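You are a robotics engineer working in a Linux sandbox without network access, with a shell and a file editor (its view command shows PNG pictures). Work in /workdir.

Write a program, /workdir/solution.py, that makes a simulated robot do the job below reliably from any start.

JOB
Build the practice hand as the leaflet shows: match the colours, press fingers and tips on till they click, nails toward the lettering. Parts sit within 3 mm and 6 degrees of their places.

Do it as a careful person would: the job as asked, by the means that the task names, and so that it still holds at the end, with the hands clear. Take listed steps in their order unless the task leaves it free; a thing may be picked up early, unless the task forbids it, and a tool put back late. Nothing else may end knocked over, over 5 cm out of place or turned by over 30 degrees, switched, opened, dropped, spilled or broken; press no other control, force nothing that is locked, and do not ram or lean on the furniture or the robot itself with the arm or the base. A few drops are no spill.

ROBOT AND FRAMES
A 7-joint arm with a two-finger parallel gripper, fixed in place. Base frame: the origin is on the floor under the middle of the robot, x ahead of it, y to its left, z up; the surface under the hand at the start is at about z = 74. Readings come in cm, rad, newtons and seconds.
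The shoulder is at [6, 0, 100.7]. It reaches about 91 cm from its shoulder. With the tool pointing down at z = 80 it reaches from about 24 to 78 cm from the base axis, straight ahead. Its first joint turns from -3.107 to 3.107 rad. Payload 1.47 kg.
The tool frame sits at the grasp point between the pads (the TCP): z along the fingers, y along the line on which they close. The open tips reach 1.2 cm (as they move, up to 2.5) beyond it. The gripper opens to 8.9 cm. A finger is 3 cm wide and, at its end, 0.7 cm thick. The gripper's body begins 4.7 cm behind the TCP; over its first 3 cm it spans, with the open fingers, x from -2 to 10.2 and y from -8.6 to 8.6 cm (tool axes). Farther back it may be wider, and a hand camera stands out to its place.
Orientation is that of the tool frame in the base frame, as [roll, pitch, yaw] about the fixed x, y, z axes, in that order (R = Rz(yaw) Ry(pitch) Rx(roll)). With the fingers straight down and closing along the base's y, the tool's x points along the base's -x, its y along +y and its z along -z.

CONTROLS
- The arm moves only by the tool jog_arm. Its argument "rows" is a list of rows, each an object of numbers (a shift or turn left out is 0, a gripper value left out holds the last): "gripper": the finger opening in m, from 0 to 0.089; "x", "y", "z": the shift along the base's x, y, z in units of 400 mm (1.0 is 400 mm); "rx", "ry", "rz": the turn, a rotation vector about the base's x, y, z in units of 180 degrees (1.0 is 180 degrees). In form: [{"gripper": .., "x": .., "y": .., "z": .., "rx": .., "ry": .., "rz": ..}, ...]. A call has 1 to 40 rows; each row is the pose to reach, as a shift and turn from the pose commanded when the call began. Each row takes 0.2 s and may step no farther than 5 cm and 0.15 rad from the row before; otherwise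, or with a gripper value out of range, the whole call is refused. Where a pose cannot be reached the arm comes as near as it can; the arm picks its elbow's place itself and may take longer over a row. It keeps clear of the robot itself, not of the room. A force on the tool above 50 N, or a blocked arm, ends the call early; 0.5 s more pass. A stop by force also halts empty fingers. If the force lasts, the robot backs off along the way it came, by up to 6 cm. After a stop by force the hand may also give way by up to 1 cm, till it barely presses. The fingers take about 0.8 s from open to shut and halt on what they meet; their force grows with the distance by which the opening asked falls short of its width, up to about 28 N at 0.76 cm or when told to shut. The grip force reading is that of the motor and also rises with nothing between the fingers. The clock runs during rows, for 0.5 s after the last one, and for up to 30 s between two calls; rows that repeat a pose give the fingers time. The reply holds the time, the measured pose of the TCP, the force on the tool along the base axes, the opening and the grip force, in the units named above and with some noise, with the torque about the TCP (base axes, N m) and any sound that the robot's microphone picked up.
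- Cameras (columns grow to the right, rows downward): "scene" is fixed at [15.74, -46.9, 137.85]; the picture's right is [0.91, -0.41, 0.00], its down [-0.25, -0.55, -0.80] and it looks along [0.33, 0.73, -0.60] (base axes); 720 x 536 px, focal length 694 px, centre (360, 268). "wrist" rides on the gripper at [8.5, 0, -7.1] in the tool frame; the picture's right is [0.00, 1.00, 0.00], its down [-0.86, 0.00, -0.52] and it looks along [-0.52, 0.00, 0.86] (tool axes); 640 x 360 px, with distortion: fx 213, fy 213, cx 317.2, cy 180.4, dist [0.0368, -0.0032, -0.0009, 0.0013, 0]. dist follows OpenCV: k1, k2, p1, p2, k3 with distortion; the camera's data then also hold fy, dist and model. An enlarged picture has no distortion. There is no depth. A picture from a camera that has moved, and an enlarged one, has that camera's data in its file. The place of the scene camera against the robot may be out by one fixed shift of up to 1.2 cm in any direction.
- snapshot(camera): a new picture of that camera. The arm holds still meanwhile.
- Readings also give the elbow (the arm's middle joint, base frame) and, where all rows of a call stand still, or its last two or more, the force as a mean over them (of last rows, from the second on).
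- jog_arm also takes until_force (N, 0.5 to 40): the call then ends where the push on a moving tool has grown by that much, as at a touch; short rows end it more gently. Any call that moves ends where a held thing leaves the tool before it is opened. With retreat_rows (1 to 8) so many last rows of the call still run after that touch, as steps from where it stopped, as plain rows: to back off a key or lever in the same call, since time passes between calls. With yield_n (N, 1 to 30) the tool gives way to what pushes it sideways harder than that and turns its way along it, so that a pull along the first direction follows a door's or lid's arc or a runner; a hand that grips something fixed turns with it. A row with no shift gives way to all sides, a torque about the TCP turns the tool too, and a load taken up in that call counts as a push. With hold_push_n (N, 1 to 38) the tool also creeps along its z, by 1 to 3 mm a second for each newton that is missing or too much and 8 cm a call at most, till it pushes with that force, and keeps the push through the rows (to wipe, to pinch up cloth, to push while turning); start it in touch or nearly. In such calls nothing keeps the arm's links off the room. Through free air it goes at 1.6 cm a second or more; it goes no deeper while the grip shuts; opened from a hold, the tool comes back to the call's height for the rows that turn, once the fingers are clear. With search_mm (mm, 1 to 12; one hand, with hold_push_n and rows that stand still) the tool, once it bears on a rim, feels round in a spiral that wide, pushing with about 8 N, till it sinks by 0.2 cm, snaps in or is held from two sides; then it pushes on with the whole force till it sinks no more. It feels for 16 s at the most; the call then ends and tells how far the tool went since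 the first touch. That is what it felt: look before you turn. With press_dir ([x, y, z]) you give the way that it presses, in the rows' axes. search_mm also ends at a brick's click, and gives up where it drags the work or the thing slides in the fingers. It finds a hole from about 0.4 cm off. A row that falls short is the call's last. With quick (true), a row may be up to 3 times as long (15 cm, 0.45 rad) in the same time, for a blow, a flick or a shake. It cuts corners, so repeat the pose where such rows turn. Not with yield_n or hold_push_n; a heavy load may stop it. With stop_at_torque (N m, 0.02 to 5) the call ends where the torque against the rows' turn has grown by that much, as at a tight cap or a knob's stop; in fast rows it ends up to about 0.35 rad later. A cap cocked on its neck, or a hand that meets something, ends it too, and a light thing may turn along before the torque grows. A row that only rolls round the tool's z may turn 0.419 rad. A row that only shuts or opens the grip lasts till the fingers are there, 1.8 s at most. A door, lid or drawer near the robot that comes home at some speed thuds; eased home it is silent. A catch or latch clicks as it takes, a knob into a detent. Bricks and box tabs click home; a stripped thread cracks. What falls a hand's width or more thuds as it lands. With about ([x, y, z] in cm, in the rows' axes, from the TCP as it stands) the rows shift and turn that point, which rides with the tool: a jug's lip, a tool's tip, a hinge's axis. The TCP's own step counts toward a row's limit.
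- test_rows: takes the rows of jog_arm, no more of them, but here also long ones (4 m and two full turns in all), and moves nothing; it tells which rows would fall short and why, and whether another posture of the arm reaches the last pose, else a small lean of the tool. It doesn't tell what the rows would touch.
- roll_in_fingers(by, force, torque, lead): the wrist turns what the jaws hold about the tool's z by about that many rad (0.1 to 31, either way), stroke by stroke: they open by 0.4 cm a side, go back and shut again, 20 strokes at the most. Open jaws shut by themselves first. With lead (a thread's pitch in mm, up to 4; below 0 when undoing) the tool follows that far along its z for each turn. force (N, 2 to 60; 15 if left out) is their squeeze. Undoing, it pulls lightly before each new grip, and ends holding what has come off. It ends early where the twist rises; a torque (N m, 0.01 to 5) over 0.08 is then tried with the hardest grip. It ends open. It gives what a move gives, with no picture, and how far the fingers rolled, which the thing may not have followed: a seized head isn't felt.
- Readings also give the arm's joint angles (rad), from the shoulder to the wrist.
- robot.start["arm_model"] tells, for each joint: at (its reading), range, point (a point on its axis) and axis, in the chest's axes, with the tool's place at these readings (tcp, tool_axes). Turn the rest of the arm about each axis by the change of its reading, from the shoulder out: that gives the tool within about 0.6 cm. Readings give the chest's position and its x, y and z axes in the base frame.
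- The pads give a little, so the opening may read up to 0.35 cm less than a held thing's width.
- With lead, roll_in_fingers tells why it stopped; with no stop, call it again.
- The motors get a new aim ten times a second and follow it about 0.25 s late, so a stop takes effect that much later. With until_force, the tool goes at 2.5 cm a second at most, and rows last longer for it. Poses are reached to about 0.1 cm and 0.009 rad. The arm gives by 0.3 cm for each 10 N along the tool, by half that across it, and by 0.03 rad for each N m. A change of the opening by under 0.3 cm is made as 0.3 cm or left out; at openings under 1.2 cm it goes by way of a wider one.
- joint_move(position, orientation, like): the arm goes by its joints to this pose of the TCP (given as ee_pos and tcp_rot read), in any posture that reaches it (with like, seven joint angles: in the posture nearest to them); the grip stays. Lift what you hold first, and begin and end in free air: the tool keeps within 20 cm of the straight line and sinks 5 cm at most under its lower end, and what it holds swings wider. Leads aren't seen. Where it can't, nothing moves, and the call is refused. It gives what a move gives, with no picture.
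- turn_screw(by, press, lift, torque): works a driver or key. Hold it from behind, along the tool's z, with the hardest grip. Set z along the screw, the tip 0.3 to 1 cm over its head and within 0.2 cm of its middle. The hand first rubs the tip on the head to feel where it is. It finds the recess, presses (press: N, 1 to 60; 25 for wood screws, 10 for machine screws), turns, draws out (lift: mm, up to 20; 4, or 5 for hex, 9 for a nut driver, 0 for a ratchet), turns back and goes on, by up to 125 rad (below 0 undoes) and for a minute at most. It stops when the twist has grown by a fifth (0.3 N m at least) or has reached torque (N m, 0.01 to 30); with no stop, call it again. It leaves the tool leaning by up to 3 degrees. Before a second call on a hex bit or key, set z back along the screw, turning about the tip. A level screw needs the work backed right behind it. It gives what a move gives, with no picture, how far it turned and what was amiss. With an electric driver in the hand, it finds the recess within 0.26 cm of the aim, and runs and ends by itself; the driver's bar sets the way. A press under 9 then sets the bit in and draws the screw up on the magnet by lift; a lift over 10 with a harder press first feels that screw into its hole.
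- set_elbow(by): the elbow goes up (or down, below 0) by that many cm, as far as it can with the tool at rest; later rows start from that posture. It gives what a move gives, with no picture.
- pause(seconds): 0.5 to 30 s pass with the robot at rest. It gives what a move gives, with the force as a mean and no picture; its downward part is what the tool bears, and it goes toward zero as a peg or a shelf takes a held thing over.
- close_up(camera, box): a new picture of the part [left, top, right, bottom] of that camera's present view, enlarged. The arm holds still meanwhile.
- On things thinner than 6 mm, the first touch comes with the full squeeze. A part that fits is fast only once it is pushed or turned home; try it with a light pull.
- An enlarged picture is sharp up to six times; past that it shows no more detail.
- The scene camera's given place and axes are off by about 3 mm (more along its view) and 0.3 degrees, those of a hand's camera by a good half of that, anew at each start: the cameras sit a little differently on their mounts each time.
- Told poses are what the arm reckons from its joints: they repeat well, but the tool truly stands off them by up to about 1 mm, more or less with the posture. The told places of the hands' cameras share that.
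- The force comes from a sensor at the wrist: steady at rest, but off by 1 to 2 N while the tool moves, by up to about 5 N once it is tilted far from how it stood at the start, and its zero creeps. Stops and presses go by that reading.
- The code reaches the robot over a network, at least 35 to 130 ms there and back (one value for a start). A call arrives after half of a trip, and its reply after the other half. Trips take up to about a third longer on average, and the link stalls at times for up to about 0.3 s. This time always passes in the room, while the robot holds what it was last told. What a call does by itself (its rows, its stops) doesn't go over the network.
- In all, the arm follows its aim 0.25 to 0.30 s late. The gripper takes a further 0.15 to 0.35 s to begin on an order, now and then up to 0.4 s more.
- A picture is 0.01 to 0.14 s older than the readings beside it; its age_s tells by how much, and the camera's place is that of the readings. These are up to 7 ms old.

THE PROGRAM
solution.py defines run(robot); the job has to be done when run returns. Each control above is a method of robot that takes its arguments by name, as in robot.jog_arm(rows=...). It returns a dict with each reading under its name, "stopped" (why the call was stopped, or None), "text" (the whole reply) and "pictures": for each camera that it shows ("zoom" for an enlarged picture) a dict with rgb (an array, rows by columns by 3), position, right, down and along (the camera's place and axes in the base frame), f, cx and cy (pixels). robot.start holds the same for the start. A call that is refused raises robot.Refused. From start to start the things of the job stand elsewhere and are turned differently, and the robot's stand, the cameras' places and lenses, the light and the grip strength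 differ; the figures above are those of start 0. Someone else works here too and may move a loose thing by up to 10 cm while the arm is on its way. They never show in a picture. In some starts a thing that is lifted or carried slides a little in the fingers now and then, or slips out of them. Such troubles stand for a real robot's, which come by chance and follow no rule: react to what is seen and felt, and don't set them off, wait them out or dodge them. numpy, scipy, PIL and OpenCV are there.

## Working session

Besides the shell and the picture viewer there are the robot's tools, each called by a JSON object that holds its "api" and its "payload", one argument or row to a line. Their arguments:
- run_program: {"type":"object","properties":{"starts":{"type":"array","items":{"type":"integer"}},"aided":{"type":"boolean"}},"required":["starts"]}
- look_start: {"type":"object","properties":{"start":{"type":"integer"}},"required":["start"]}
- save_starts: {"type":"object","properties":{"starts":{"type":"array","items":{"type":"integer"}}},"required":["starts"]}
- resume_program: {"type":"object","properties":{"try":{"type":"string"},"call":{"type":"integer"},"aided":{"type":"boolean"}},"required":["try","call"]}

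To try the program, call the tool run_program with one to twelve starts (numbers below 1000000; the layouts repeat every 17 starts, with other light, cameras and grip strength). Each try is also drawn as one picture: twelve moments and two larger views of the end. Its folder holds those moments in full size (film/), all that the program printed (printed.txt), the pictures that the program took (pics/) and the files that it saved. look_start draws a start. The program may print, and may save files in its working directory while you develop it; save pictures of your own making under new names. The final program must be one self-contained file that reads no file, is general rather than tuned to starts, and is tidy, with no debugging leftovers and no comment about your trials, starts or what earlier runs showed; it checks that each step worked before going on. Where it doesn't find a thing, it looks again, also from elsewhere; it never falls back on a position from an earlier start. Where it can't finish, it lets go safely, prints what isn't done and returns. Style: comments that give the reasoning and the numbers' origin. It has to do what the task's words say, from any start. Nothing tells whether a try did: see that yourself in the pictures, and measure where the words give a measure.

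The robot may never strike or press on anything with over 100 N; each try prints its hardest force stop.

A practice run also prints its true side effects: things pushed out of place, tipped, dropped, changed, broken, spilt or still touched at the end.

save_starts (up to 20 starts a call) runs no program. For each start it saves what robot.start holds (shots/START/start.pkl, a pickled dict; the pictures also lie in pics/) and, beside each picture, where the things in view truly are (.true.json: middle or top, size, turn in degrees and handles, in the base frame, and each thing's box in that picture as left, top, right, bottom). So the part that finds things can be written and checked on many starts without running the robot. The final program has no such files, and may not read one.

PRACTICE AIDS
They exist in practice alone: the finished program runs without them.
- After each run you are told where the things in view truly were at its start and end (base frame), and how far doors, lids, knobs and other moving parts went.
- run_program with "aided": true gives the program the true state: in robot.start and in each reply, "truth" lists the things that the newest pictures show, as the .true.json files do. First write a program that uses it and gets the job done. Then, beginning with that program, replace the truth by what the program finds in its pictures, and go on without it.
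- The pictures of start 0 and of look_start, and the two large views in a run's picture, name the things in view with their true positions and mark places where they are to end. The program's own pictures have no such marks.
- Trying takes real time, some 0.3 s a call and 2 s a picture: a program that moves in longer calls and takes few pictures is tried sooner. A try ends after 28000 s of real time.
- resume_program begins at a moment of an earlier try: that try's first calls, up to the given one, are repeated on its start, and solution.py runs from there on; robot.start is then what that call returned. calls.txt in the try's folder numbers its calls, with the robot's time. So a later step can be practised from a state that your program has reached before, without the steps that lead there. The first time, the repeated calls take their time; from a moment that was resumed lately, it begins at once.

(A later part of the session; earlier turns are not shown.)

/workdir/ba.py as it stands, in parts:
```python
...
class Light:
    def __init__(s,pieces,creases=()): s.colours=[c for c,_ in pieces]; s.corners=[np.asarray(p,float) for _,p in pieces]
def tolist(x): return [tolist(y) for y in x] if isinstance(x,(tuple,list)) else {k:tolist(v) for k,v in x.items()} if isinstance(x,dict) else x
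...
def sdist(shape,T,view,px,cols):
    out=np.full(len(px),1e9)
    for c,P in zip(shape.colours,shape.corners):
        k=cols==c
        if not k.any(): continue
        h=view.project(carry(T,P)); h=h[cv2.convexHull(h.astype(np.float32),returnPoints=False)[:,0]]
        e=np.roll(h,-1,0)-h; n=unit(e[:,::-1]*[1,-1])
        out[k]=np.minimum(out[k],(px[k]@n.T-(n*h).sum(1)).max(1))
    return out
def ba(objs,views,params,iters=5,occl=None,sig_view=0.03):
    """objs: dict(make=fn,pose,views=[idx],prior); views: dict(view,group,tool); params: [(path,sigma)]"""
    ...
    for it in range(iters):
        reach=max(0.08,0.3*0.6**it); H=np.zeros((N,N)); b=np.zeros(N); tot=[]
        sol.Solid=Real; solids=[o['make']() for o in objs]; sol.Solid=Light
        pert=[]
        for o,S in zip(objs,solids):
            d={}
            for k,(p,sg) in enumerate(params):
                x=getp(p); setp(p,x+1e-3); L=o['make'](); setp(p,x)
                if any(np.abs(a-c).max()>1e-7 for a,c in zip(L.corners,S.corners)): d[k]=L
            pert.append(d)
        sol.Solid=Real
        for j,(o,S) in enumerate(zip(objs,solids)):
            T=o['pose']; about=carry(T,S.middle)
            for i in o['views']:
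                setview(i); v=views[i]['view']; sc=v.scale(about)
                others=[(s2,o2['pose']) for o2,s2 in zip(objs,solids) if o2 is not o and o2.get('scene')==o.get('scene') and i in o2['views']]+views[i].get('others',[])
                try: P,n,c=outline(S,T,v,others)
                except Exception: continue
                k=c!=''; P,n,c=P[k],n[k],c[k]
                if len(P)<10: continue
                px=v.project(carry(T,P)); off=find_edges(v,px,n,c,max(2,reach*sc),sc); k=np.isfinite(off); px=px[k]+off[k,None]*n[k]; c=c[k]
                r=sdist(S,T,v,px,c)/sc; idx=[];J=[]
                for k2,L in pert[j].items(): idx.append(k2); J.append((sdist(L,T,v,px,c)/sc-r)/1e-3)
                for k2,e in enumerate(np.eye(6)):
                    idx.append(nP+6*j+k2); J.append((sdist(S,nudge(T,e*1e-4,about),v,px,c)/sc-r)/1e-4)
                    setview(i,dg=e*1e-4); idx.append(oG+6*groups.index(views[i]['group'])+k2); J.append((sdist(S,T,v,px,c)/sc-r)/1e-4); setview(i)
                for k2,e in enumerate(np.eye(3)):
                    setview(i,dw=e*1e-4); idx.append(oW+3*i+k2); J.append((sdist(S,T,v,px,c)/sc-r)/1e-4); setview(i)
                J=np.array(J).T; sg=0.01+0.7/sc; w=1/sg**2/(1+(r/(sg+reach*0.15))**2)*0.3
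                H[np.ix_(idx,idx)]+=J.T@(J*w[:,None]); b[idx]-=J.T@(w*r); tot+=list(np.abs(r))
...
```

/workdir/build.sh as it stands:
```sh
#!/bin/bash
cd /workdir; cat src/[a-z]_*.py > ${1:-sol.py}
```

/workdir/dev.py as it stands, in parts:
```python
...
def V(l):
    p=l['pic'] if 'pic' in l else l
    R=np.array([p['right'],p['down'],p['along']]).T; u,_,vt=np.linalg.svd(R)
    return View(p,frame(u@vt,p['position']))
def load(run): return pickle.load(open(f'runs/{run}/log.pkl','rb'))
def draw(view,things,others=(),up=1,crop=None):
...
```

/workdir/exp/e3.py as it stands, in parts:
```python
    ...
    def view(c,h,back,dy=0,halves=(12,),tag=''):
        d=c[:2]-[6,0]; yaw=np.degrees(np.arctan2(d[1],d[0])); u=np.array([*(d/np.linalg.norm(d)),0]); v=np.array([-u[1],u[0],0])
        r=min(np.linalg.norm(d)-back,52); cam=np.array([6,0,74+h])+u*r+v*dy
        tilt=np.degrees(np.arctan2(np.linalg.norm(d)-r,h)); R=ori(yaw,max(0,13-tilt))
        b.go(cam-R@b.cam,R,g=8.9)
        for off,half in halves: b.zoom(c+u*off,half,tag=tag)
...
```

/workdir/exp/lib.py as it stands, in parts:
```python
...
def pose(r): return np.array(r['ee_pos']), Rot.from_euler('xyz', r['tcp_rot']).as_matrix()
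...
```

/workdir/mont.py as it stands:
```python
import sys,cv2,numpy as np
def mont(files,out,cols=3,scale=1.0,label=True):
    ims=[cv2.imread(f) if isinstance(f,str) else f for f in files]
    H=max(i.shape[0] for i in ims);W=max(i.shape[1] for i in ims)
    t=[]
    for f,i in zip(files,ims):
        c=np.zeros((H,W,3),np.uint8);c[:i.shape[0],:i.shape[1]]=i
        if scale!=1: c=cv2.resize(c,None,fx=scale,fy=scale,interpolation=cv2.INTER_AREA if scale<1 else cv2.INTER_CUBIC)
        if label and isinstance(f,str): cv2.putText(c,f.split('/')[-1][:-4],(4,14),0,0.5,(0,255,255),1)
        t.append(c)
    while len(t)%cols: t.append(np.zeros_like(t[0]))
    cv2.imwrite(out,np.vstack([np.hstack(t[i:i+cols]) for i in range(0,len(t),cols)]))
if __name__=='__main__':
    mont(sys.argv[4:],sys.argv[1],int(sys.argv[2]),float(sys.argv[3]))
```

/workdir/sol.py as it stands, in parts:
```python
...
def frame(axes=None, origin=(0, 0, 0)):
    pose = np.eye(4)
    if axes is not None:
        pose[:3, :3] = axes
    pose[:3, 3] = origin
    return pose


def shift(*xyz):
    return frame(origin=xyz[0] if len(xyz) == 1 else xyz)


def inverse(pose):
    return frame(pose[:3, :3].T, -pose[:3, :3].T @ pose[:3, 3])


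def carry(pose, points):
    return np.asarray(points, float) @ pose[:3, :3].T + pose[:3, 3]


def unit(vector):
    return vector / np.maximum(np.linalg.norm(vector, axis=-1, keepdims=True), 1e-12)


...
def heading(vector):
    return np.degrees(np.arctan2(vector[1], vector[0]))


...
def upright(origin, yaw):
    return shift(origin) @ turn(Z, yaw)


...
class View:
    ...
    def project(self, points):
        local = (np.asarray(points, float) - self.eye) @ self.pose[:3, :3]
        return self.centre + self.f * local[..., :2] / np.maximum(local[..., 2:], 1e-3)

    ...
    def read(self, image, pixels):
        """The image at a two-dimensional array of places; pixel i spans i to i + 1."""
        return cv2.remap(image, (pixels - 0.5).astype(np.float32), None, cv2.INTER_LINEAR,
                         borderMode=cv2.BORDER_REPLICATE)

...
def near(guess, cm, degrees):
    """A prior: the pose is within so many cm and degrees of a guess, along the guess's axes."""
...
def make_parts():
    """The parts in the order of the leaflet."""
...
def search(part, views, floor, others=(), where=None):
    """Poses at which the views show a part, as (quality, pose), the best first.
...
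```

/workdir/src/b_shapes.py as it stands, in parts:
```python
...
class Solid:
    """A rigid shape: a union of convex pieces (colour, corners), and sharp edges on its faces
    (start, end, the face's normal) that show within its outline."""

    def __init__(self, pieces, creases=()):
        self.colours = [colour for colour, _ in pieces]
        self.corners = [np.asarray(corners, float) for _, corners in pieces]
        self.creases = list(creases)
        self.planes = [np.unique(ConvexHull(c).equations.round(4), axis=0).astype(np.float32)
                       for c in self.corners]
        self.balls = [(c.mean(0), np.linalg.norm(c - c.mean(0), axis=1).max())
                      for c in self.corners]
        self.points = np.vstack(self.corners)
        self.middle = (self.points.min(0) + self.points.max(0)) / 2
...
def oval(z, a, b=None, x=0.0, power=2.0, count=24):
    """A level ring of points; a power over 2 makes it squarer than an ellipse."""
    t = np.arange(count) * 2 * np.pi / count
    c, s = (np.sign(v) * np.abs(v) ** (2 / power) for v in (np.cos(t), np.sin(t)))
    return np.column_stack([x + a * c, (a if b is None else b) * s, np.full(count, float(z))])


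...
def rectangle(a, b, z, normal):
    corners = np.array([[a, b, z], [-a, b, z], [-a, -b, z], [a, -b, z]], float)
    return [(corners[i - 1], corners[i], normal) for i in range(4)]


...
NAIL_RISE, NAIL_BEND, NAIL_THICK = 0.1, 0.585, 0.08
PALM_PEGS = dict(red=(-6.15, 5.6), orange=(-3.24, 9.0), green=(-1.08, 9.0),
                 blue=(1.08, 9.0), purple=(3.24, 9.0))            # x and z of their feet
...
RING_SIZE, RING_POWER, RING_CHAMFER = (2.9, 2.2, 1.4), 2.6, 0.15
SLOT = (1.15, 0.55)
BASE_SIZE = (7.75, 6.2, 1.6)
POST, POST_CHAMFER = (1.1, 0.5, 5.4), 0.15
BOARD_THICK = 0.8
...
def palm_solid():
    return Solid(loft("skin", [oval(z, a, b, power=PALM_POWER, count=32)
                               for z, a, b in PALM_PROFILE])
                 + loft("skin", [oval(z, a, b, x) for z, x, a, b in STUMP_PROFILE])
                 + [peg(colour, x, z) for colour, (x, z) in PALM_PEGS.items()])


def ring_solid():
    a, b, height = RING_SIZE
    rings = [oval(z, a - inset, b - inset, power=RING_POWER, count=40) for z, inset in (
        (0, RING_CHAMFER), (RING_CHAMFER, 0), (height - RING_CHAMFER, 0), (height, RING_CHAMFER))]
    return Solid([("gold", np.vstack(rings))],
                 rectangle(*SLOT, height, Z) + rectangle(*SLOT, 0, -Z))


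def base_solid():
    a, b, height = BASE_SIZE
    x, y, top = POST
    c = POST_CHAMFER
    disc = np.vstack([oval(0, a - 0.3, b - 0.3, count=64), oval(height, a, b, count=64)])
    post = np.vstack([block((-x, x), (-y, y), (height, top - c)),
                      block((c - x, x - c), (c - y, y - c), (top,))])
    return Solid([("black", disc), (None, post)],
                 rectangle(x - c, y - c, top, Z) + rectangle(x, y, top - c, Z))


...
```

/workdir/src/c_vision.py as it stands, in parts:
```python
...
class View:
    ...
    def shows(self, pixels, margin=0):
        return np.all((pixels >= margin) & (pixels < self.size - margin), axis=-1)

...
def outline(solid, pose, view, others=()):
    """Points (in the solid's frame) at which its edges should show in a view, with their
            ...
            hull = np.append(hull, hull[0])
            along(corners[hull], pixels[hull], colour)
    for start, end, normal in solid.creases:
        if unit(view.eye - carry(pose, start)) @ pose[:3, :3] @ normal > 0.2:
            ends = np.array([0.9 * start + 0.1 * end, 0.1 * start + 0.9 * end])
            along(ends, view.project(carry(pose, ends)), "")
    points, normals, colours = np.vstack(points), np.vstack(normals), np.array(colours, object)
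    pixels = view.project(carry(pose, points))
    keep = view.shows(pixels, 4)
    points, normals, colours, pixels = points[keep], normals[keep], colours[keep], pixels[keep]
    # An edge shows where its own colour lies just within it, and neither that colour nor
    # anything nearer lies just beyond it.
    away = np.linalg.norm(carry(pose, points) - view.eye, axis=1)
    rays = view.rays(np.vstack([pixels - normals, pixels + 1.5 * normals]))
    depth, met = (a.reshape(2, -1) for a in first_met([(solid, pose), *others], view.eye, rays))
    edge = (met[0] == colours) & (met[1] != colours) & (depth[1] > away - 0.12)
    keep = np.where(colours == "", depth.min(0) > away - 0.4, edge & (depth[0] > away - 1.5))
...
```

View /workdir/view/a.png

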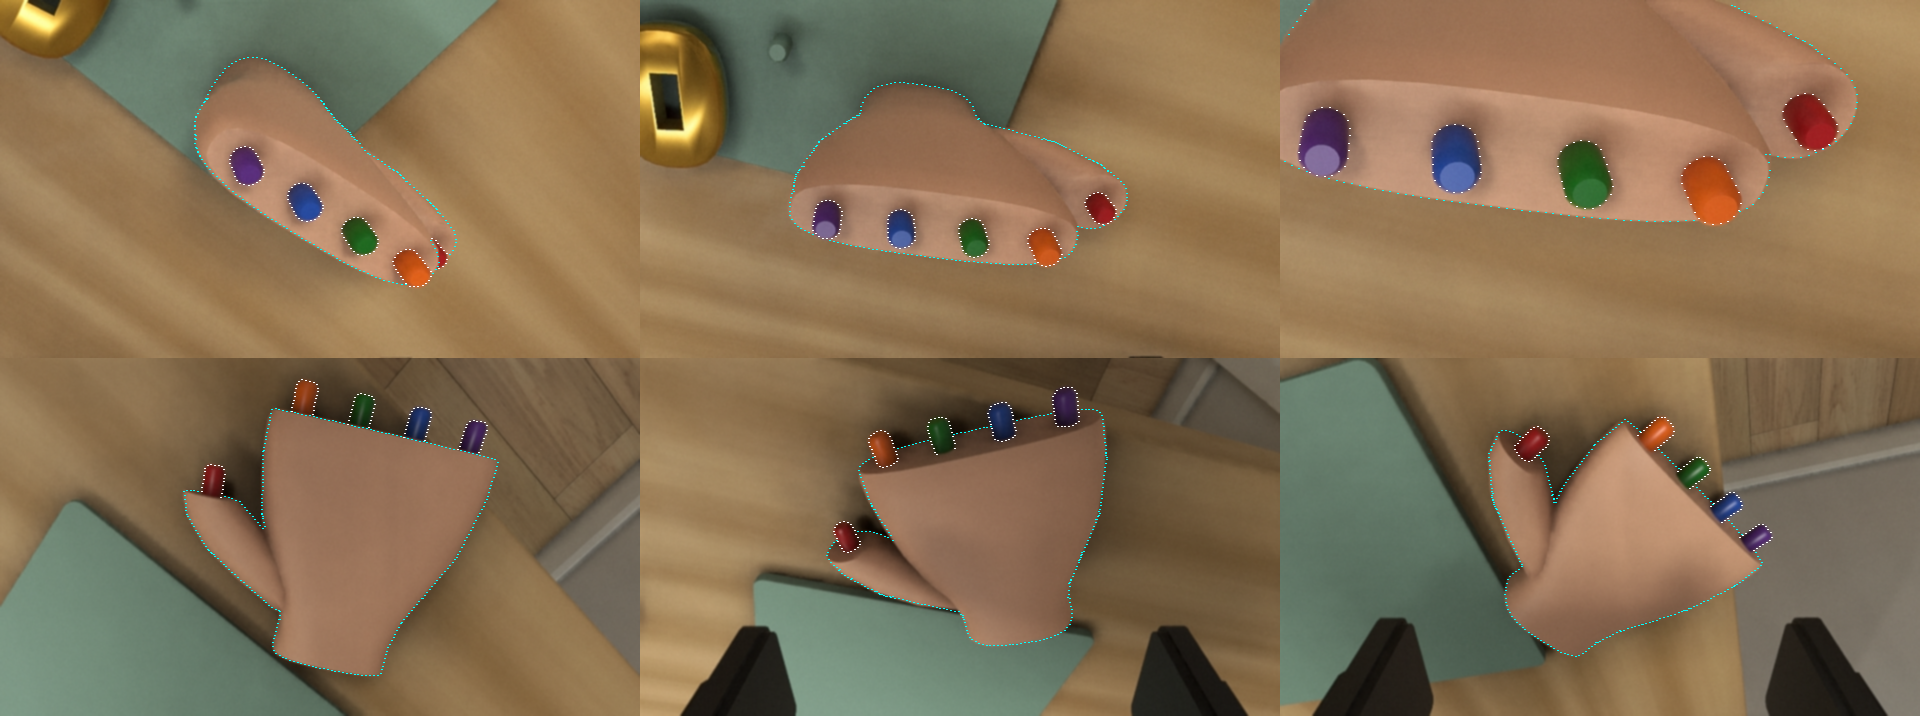

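```bash
cd /workdir; python3 - <<'E'
s=open('src/b_shapes.py').read()
a=s.index('PALM_PEGS ='); b=s.index('SLOT =')
s=s[:a]+'''PALM_PEGS = dict(red=(-6.2, 5.6), orange=(-3.3, 9.0), green=(-1.1, 9.0),
                 blue=(1.1, 9.0), purple=(3.3, 9.0))              # x and z of their feet
PALM_PROFILE = ((0.0, 2.5, 1.8), (1.2, 2.46, 1.79), (2.3, 2.7, 1.73), (3.5, 3.26, 1.7),
                (5.3, 4.1, 1.6), (7.55, 4.5, 1.45), (9.0, 4.47, 1.13))     # z and the half axes
PALM_POWER = 2.85
STUMP_PROFILE = ((1.87, -2.2, 0.96, 1.14), (3.55, -4.4, 1.6, 1.35), (4.75, -5.48, 1.6, 1.27),
                 (5.6, -6.18, 1.13, 1.1))                         # z, x, and the half axes
RING_SIZE, RING_POWER = (2.9, 2.2, 1.4), 2.6
RING_PROFILE = ((0.0, 0.2), (0.35, 0.04), (0.7, 0.0), (1.05, 0.04), (1.4, 0.2))   # z, inset
'''+s[b:]
s=s.replace('''    rings = [oval(z, a - inset, b - inset, power=RING_POWER, count=40) for z, inset in (
        (0, RING_CHAMFER), (RING_CHAMFER, 0), (height - RING_CHAMFER, 0), (height, RING_CHAMFER))]
''','''    rings = [oval(z, a - inset, b - inset, power=RING_POWER, count=40) for z, inset in RING_PROFILE]
''')
open('src/b_shapes.py','w').write(s)
E
./build.sh; cat > t4.py <<'E'
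from dev import *
parts=make_parts(); L=load('005_start0')
G=shift(0.02,0.11,-0.31)
out=[]
for p,sl,fl in ((parts[1],slice(48,52),74.8),(parts[0],slice(40,48),74)):
    vs=[V(l) for l in L[sl]]
    for v in vs: v.pose=v.pose@G; v.eye=v.pose[:3,3]
    r=search(p,vs,fl); print(r[0][0],np.round(r[0][1],2),[t for t in L[sl][0]['truth'] if t['name']==L[sl][0]['tag']])
    out+=[draw(v,[(p.solid,r[0][1])]) for v in vs]
mont(out,'view/a.png',3)
E
python3 t4.py
```

```text
0.9145320559373086 [[-9.800e-01  2.100e-01 -3.000e-02  5.554e+01]
 [-2.100e-01 -9.800e-01 -4.000e-02  4.255e+01]
 [-3.000e-02 -3.000e-02  1.000e+00  7.496e+01]
 [ 0.000e+00  0.000e+00  0.000e+00  1.000e+00]] [{'name': 'wrist ring', 'centre': [55.6, 42.6, 75.5], 'size': [5.8, 4.4, 1.4], 'yaw': 13.0, 'tilt': 0, 'foot_top_z': [74.8, 76.2]}]
0.9318796381182102 [[ 0.65 -0.76  0.   44.58]
 [ 0.76  0.65  0.   25.8 ]
 [-0.   -0.    1.   73.96]
 [ 0.    0.    0.    1.  ]] [{'name': 'hand base', 'centre': [44.6, 25.9, 76.7], 'size': [15.5, 12.4, 5.4], 'yaw': -130.0, 'tilt': 0, 'foot_top_z': [74.0, 79.4]}]
```

View /workdir/view/a.png

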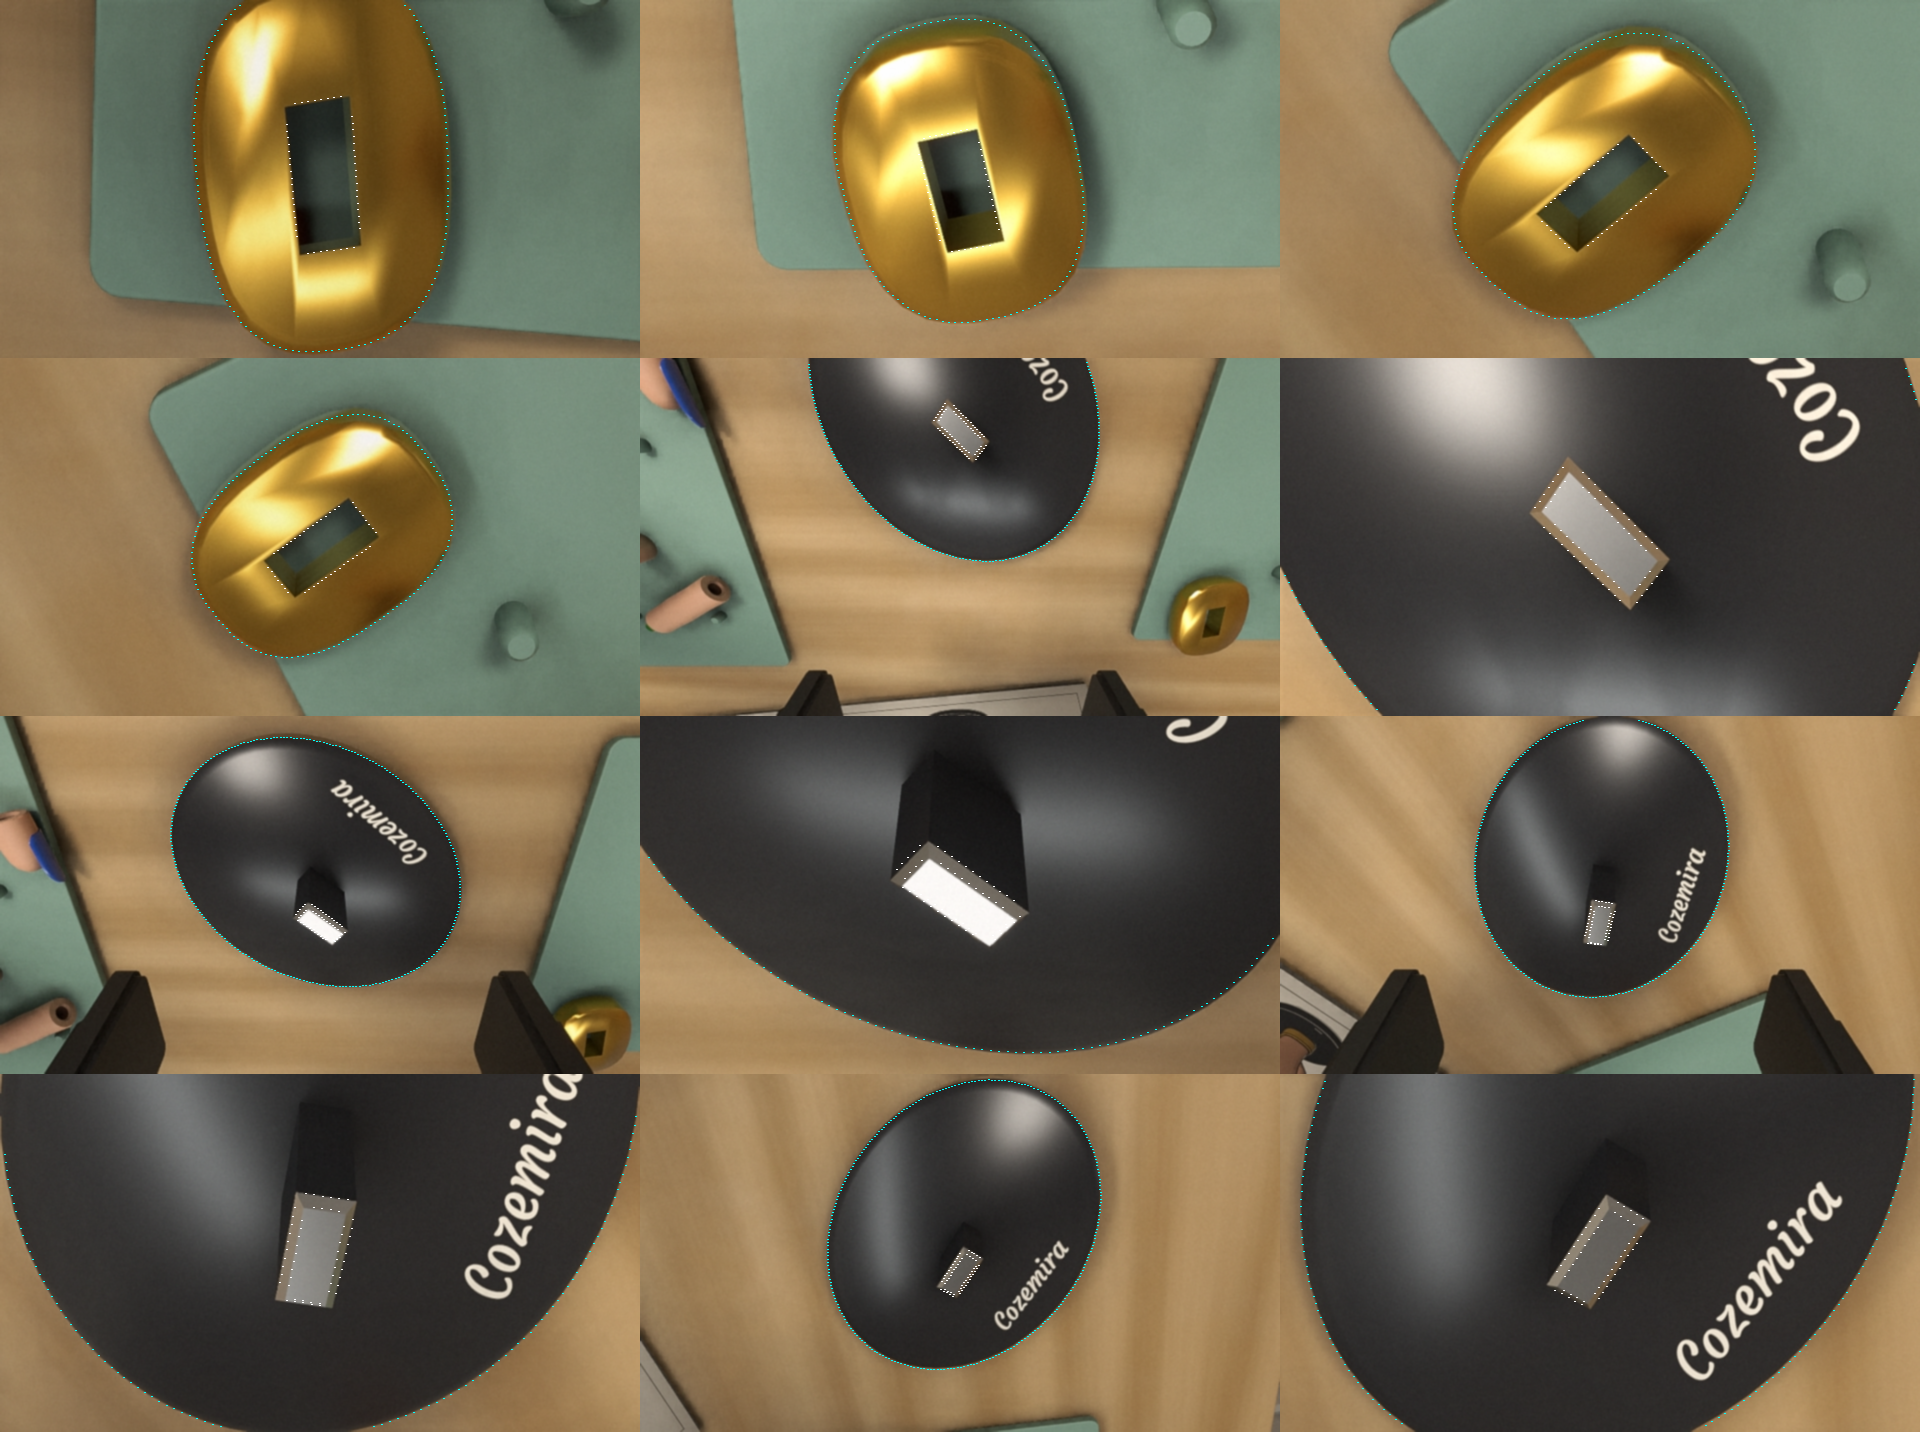

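```bash
cd /workdir; python3 - <<'E'
s=open('ba.py').read()
s=s.replace("s.corners=[np.asarray(p,float) for _,p in pieces]","s.corners=[np.asarray(p,float) for _,p in pieces]; s.creases=list(creases)")
s=s.replace("    return out\ndef ba","""    for i,(a,b,_) in enumerate(shape.creases):
        k=cols=='#%d'%i
        if k.any():
            h=view.project(carry(T,np.array([a,b]))); n=unit((h[1]-h[0])[::-1]*[1,-1]); out[k]=(px[k]-h[0])@n
    return out
def ba""")
s=s.replace("                k=c!=''; P,n,c=P[k],n[k],c[k]\n","")
s=s.replace("px=px[k]+off[k,None]*n[k]; c=c[k]\n","""px=px[k]+off[k,None]*n[k]; c=c[k]; P=P[k]
                for m in np.flatnonzero(c==''): c[m]='#%d'%np.argmin([np.linalg.norm(np.cross(P[m]-a,unit(b_-a))) for a,b_,_ in S.creases])
""")
s=s.replace("if any(np.abs(a-c).max()>1e-7 for a,c in zip(L.corners,S.corners)): d[k]=L","if any(np.abs(a-c).max()>1e-7 for a,c in zip(L.corners,S.corners)) or any(np.abs(a[0]-c[0]).max()>1e-7 for a,c in zip(L.creases,S.creases)): d[k]=L")
open('ba.py','w').write(s)
s=open('src/b_shapes.py').read()
s=s.replace("POST, POST_CHAMFER = (1.1, 0.5, 5.4), 0.15","POST, POST_CHAMFER = (1.1, 0.5, 5.4), (0.15, 0.15)")
s=s.replace("c = POST_CHAMFER\n","c, drop = POST_CHAMFER\n").replace("top - c","top - drop")
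open('src/b_shapes.py','w').write(s)
E
./build.sh; cat > t4.py <<'E'
from ba import *
parts=make_parts(); L=load('005_start0')
views=[dict(view=V(l),group=0) for l in L[40:60]]; objs=[]
for p,idx,fl,mk in ((parts[1],list(range(8,12)),74.8,lambda:sol.ring_solid()),(parts[0],list(range(8)),74,lambda:sol.base_solid()),(parts[2],list(range(12,20)),74.8,lambda:sol.palm_solid())):
    r=search(p,[views[i]['view'] for i in idx],fl); P=r[0][1]; P=upright([*P[:2,3],fl],heading(P[:3,0]))
    objs.append(dict(make=mk,pose=P,views=idx,prior=lambda T,fl=fl:np.array([T[0,2],T[1,2],T[2,3]-fl])/[.001,.001,.01],scene=len(objs)))
params=[(('RING_POWER',),.3),(('RING_SIZE',0),.03),(('RING_SIZE',1),.03),(('SLOT',0),.05),(('SLOT',1),.05),(('POST',0),.05),(('POST',1),.05),(('POST',2),.02),(('POST_CHAMFER',0),.1),(('POST_CHAMFER',1),.1),(('BASE_SIZE',0),.05),(('BASE_SIZE',1),.05),(('BASE_SIZE',2),.1)]
for i in range(5): params+=[(('RING_PROFILE',i,1),.1)]
ba(objs,views,params,8)
out=[]
for j,k in ((0,0),(0,2),(0,3),(1,1),(1,3),(1,5)):
    o=objs[j]; out.append(draw(views[o['views'][k]]['view'],[(o['make'](),o['pose'])]))
mont(out,'view/a.png',3)
for o in objs: print(np.round(o['pose'][:3,3],3),heading(o['pose'][:3,0]))
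E
python3 t4.py
```

```text
it 0 median 0.0682 n 4676
it 1 median 0.0088 n 4672
it 2 median 0.0068 n 4673
it 3 median 0.0064 n 4668
it 4 median 0.0060 n 4673
it 5 median 0.0059 n 4672
it 6 median 0.0058 n 4673
it 7 median 0.0059 n 4672
RING_POWER = 2.612
RING_SIZE = (2.906, 2.203, 1.4)
SLOT = (1.146, 0.548)
POST = (1.103, 0.505, 5.413)
POST_CHAMFER = (0.146, 0.229)
BASE_SIZE = (7.758, 6.206, 1.505)
RING_PROFILE = ((0.0, 0.2), (0.35, 0.055), (0.7, 0.0), (1.05, -0.009), (1.4, 0.127))
mount 0 [ 0.03  0.08 -0.26] [-0.09 -0.12  0.02]
view offsets rms [0.007 0.01  0.015]
[55.578 42.518 74.802] -167.41137325598223
[44.621 25.792 74.002] 49.67016172099305
[54.347 52.585 74.796] -82.8070320268837
```

View /workdir/view/a.png

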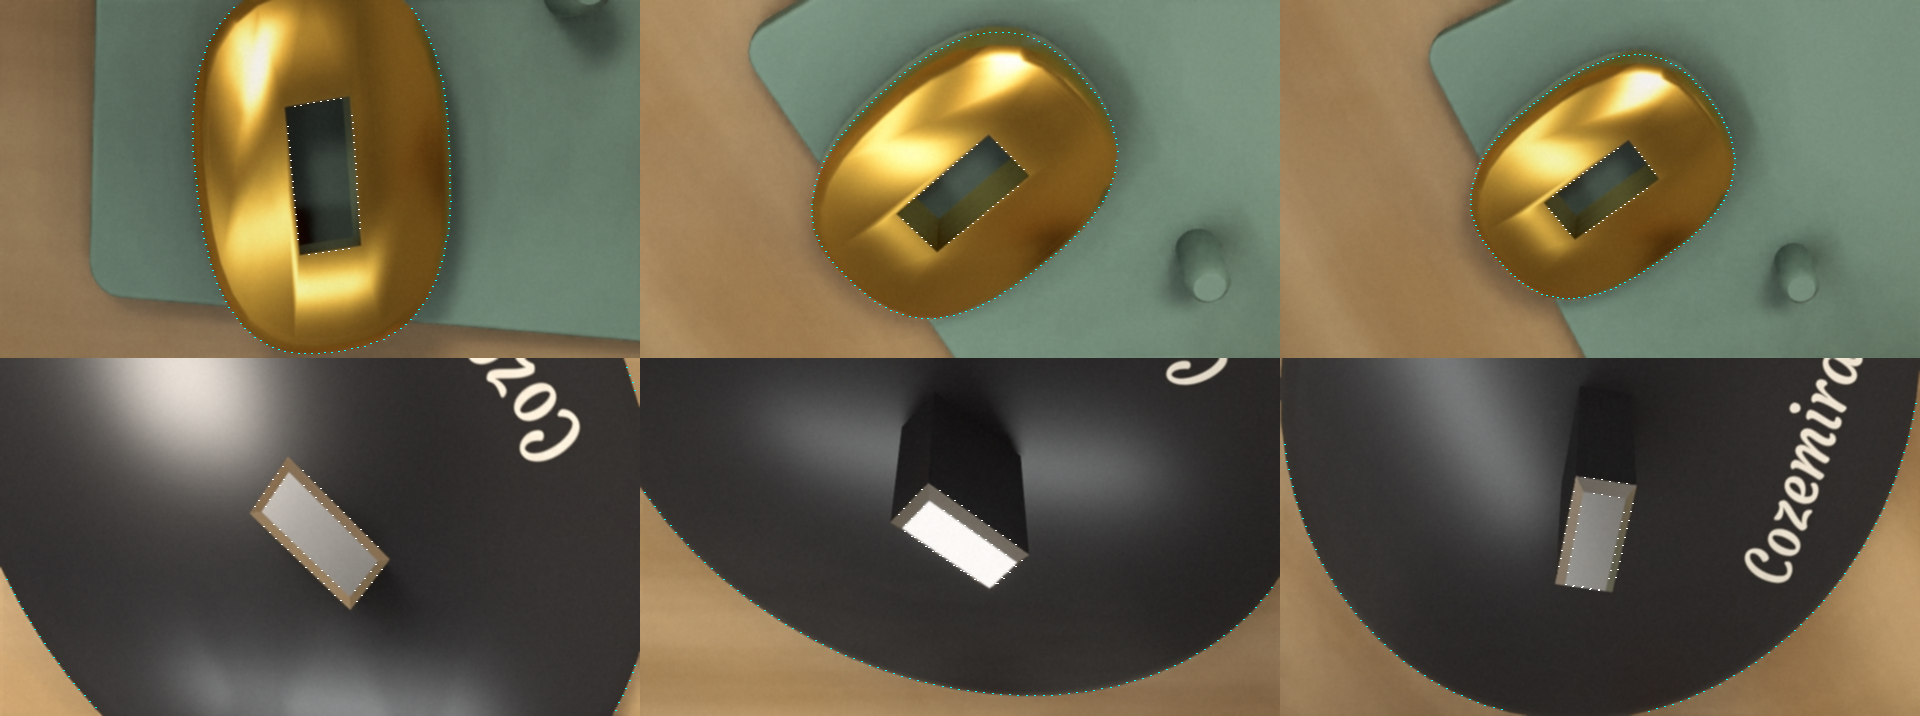

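```bash
cd /workdir; python3 - <<'E'
s=open('src/b_shapes.py').read()
s=s.replace("RING_PROFILE = ((0.0, 0.2), (0.35, 0.04), (0.7, 0.0), (1.05, 0.04), (1.4, 0.2))   # z, inset","RING_PROFILE = ((0.0, 0.13), (0.3, 0.0), (1.1, 0.0), (1.4, 0.13))          # z and the inset")
s=s.replace("BASE_SIZE = (7.75, 6.2, 1.6)","BASE_SIZE = (7.75, 6.2, 1.5)").replace("(0.15, 0.15)","(0.15, 0.22)")
s=s.replace("""    (start, end, the face's normal) that show within its outline.\"\"\"

    def __init__(self, pieces, creases=()):
""","""    (start, end, the face's normal) that show within its outline.  Its outline is trusted
    from the height lowest up.\"\"\"

    def __init__(self, pieces, creases=(), lowest=-np.inf):
        self.lowest = lowest
""")
s=s.replace("""    return Solid([("gold", np.vstack(rings))],
                 rectangle(*SLOT, height, Z) + rectangle(*SLOT, 0, -Z))""","""    # The lower half of the polished rim mirrors what the ring lies on.
    return Solid([("gold", np.vstack(rings))], rectangle(*SLOT, height, Z), lowest=height / 2)""")
open('src/b_shapes.py','w').write(s)
s=open('src/c_vision.py').read()
s=s.replace("keep = view.shows(pixels, 4)","keep = view.shows(pixels, 4) & (points[:, 2] > solid.lowest)")
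open('src/c_vision.py','w').write(s)
s=open('ba.py').read()
s=s.replace("def __init__(s,pieces,creases=()):","def __init__(s,pieces,creases=(),lowest=0):")
open('ba.py','w').write(s)
E
./build.sh; python3 - <<'E'
from dev import *
out=[]
for s in (2,4):
    L=load(f'007_start{s}')
    for l in L[11:14]: out.append(np.clip(255*(l['pic']['rgb'][:,:,::-1]/255.)**0.55,0,255).astype(np.uint8)); print(l['opening'],l['pic']['f'],l['pic']['cx'],l['pic']['cy'])
mont(out,'view/a.png',3)
import pickle
st=pickle.load(open('shots/0/start.pkl','rb')); print(st['arm_model']); print(st['pictures']['wrist'].keys())
E
cat runs/007_start2/calls.txt | head -30; ls runs; ls -la --time-style=full-iso runs/007_start*/log.pkl
```

```text
8.88 639.4 320.5 6.8
4.99 1021.5 320.3 -97.1
1.99 1021.5 320.3 -97.1
8.87 639.4 320.5 6.8
5.0 1021.5 320.3 -97.1
2.01 1021.5 320.3 -97.1
{'at': [0.90757, 0.02548, 0.01641, 1.93889, -0.00105, 1.17757, -2.21779], 'range': [[-3.05433, 3.05433], [-2.02458, 2.05949], [-3.05433, 3.05433], [-0.05236, 3.15905], [-3.05433, 3.05433], [-1.65806, 3.10669], [-3.05433, 3.05433]], 'point': [[6.0, 0.0, 0.0], [6.0, 0.0, 0.0], [6.46, 0.59, 29.29], [9.62, 4.78, 29.16], [30.47, 32.39, 23.18], [30.47, 32.39, 23.18], [35.05, 38.45, 13.47]], 'axis': [[0.0, 0.0, 1.0], [-0.788, 0.6157, 0.0], [0.0157, 0.0201, 0.9997], [-0.798, 0.6026, 0.0004], [0.5564, 0.7371, -0.3836], [-0.7983, 0.6023, -0.0005], [0.0002, -0.0006, -1.0]], 'slides': [False, False, False, False, False, False, False], 'tcp': [35.06, 38.44, -1.51], 'tool_axes': [[-1.0, -0.0007, -0.0002], [-0.0007, 1.0, -0.0006], [0.0002, -0.0006, -1.0]]}
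dict_keys(['position', 'right', 'down', 'along', 'f', 'cx', 'cy', 'fy', 'dist', 'model', 'age_s', 'rgb'])
1 1.0 s jog_arm
2 2.9 s jog_arm
3 2.9 s close_up
4 3.0 s close_up
5 3.1 s close_up
6 4.6 s jog_arm
7 4.7 s close_up
8 4.8 s close_up
9 7.2 s jog_arm
10 7.2 s close_up
11 7.3 s close_up
12 7.4 s close_up
13 9.5 s jog_arm
14 9.6 s close_up
15 9.7 s close_up
16 9.8 s snapshot
17 12.1 s jog_arm
18 12.2 s close_up
19 14.2 s jog_arm
20 14.3 s close_up
21 16.3 s jog_arm
22 16.4 s close_up
002_start16
003_start0
004_start0
005_start0
006_start13
007_start15
007_start2
007_start4
007_start8
-rw-r--r-- 1 agent agent 10132309 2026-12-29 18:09:25.694803893 +0000 runs/007_start15/log.pkl
-rw-r--r-- 1 agent agent 10132309 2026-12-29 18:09:25.258803872 +0000 runs/007_start2/log.pkl
-rw-r--r-- 1 agent agent 10132309 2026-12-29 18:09:24.682296688 +0000 runs/007_start4/log.pkl
-rw-r--r-- 1 agent agent 10131746 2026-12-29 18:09:26.658803939 +0000 runs/007_start8/log.pkl
```

View /workdir/view/a.png

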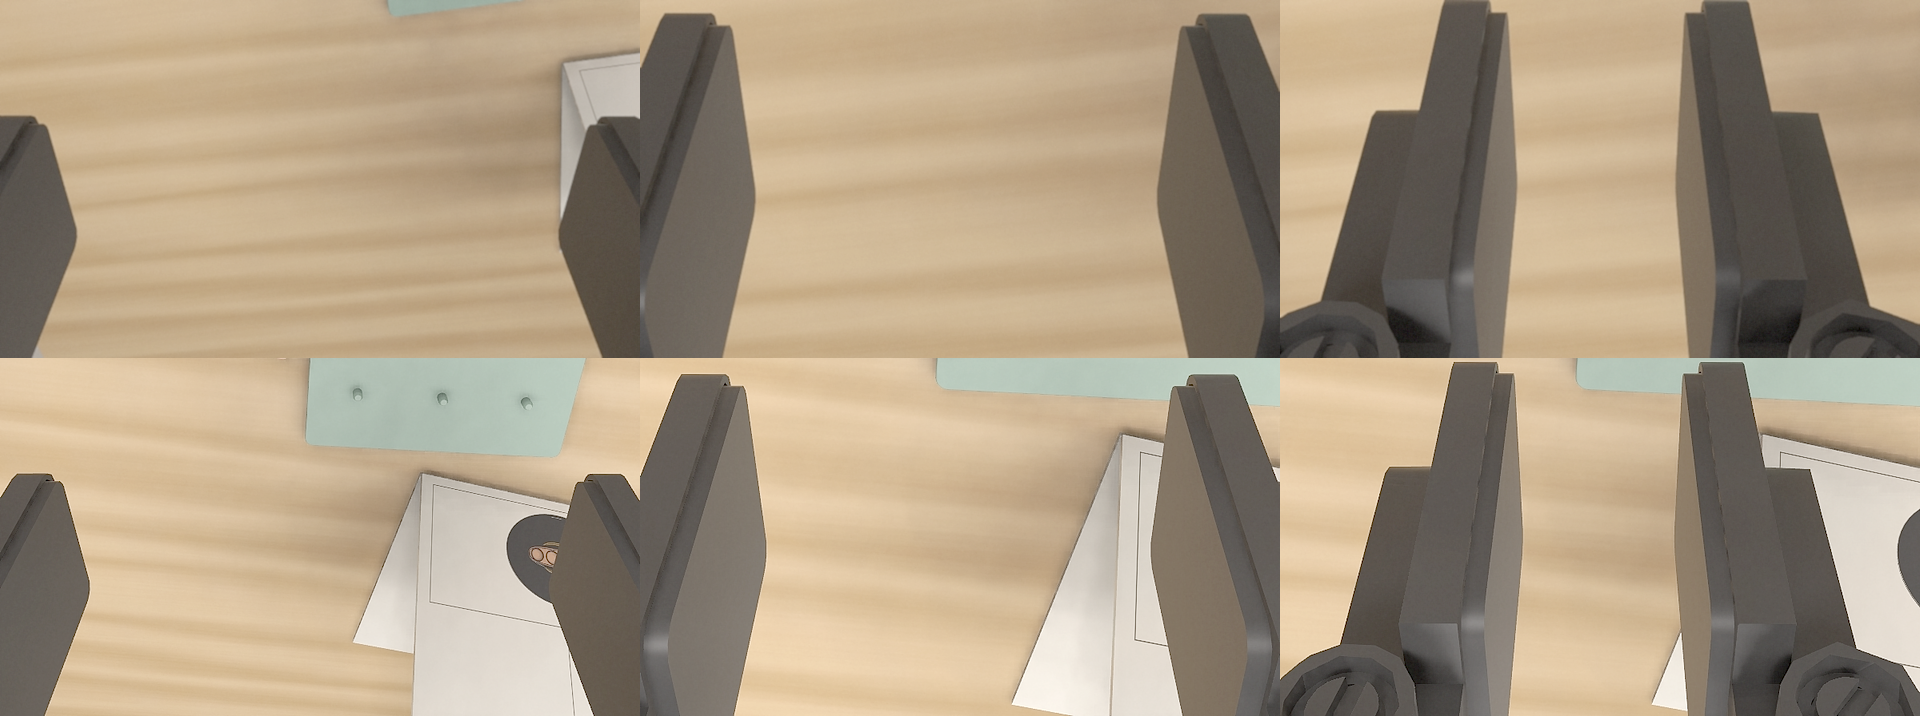

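```bash
cd /workdir; cat >> src/b_shapes.py <<'E'


# The jaws in the tool frame, from enlarged pictures: a rubber pad on a plate with a rib behind.
# Each layer: half width, from and to (out from the pad's face), set-back at the tip, rounding.
JAW_LAYERS = ((1.5, 0.0, 0.2, 0.1, 0.25), (1.6, 0.2, 0.7, 0.0, 0.3), (0.85, 0.7, 1.3, 0.8, 0.02))
JAW_LENGTH, JAW_LINK, JAW_PIVOT = 4.1, 5.5, (0.9, -2.99)


def jaw_tip(opening):
    """How far the tips reach beyond the TCP: the jaws swing on parallel links."""
    return JAW_PIVOT[1] + np.sqrt(JAW_LINK ** 2 - (opening / 2 - JAW_PIVOT[0]) ** 2)


def jaws_solid(opening):
    tip, pieces = jaw_tip(opening), []
    for side, (half, inner, outer, back, r) in itertools.product((-1, 1), JAW_LAYERS):
        edge = [(half, tip - JAW_LENGTH)] + [(half - r + r * np.cos(t), tip - back - r + r * np.sin(t))
                                             for t in np.radians([0, 30, 60, 90])]
        pieces.append(("black", [(x * sign, side * (opening / 2 + y), z) for x, z in edge
                                 for sign in (-1, 1) for y in (inner, outer)]))
    return Solid(pieces, lowest=tip - 2.5)
E
./build.sh; cat > t5.py <<'E'
from ba import *
views=[];objs=[]
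for s in (2,4,8,15):
    for l in load(f'007_start{s}')[11:14]:
        T=frame(l['R'],l['p']); v=V(l); print(np.round((inverse(T)@v.pose)[:3].T.ravel(),3))
        objs.append(dict(make=lambda w=l['opening']:sol.jaws_solid(w),pose=T,views=[len(views)],prior=near(T,0.002,0.01),scene=len(objs))); views.append(dict(view=v,group=s))
params=[(('JAW_LAYERS',i,k),.1) for i,k in ((0,0),(0,3),(0,4),(1,0),(1,2),(1,4),(2,0),(2,2),(2,3))]+[(('JAW_LAYERS',0,1),.03),(('JAW_LINK',),.2),(('JAW_PIVOT',0),.2)]
ba(objs,views,params,8,sig_view=0.003)
mont([draw(views[o['views'][0]]['view'],[(o['make'](),o['pose'])]) for o in objs[:6]],'view/a.png',3)
E
python3 t5.py
```

```text
[ 1.000e-03  1.000e+00  1.000e-03 -8.560e-01  1.000e-03 -5.160e-01
 -5.160e-01 -1.000e-03  8.560e-01  8.397e+00 -4.800e-02 -7.062e+00]
[ 1.000e-03  1.000e+00  1.000e-03 -8.560e-01  1.000e-03 -5.160e-01
 -5.160e-01 -1.000e-03  8.560e-01  8.397e+00 -4.800e-02 -7.062e+00]
[ 1.000e-03  1.000e+00  1.000e-03 -8.560e-01  1.000e-03 -5.160e-01
 -5.160e-01 -1.000e-03  8.560e-01  8.397e+00 -4.800e-02 -7.062e+00]
[-0.000e+00  1.000e+00 -1.000e-03 -8.560e-01 -1.000e-03 -5.180e-01
 -5.180e-01  1.000e-03  8.560e-01  8.577e+00 -4.400e-02 -7.047e+00]
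[-0.     1.     0.    -0.855  0.    -0.518 -0.518 -0.     0.855  8.577
 -0.03  -7.047]
[-0.     1.     0.    -0.855  0.    -0.518 -0.518 -0.     0.855  8.577
 -0.03  -7.047]
[-1.000e-03  1.000e+00  1.000e-03 -8.560e-01 -0.000e+00 -5.170e-01
 -5.170e-01 -1.000e-03  8.560e-01  8.443e+00  2.200e-02 -7.044e+00]
[-1.000e-03  1.000e+00  1.000e-03 -8.560e-01 -1.000e-03 -5.170e-01
 -5.170e-01 -1.000e-03  8.560e-01  8.417e+00 -2.100e-02 -7.046e+00]
[-1.000e-03  1.000e+00  1.000e-03 -8.560e-01 -1.000e-03 -5.170e-01
 -5.170e-01 -1.000e-03  8.560e-01  8.416e+00 -2.100e-02 -7.036e+00]
[ 1.000e-03  1.000e+00  0.000e+00 -8.550e-01  1.000e-03 -5.190e-01
 -5.190e-01 -0.000e+00  8.550e-01  8.461e+00  6.500e-02 -7.030e+00]
[ 1.000e-03  1.000e+00  0.000e+00 -8.550e-01  1.000e-03 -5.190e-01
 -5.190e-01 -0.000e+00  8.550e-01  8.454e+00  5.800e-02 -7.031e+00]
[ 1.000e-03  1.000e+00  0.000e+00 -8.550e-01  1.000e-03 -5.190e-01
 -5.190e-01 -0.000e+00  8.550e-01  8.454e+00  5.800e-02 -7.031e+00]
it 0 median 0.0575 n 824
it 1 median 0.0146 n 850
it 2 median 0.0045 n 808
it 3 median 0.0032 n 809
it 4 median 0.0032 n 810
it 5 median 0.0033 n 809
it 6 median 0.0032 n 815
it 7 median 0.0032 n 824
JAW_LAYERS = ((1.463, -0.001, 0.2, 0.108, 0.282), (1.577, 0.2, 0.696, 0.0, 0.338), (0.765, 0.7, 1.395, 0.91, 0.02))
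JAW_LINK = 5.442
JAW_PIVOT = (0.934, -2.99)
mount 2 [ 0.1  -0.04  0.15] [0.01 0.05 0.03]
mount 4 [ 0.06  0.01 -0.35] [-0.   -0.02 -0.02]
mount 8 [ 0.06 -0.18  0.13] [ 0.07 -0.    0.11]
mount 15 [-0.01 -0.08 -0.11] [0.03 0.01 0.12]
view offsets rms [0.001 0.001 0.   ]
```

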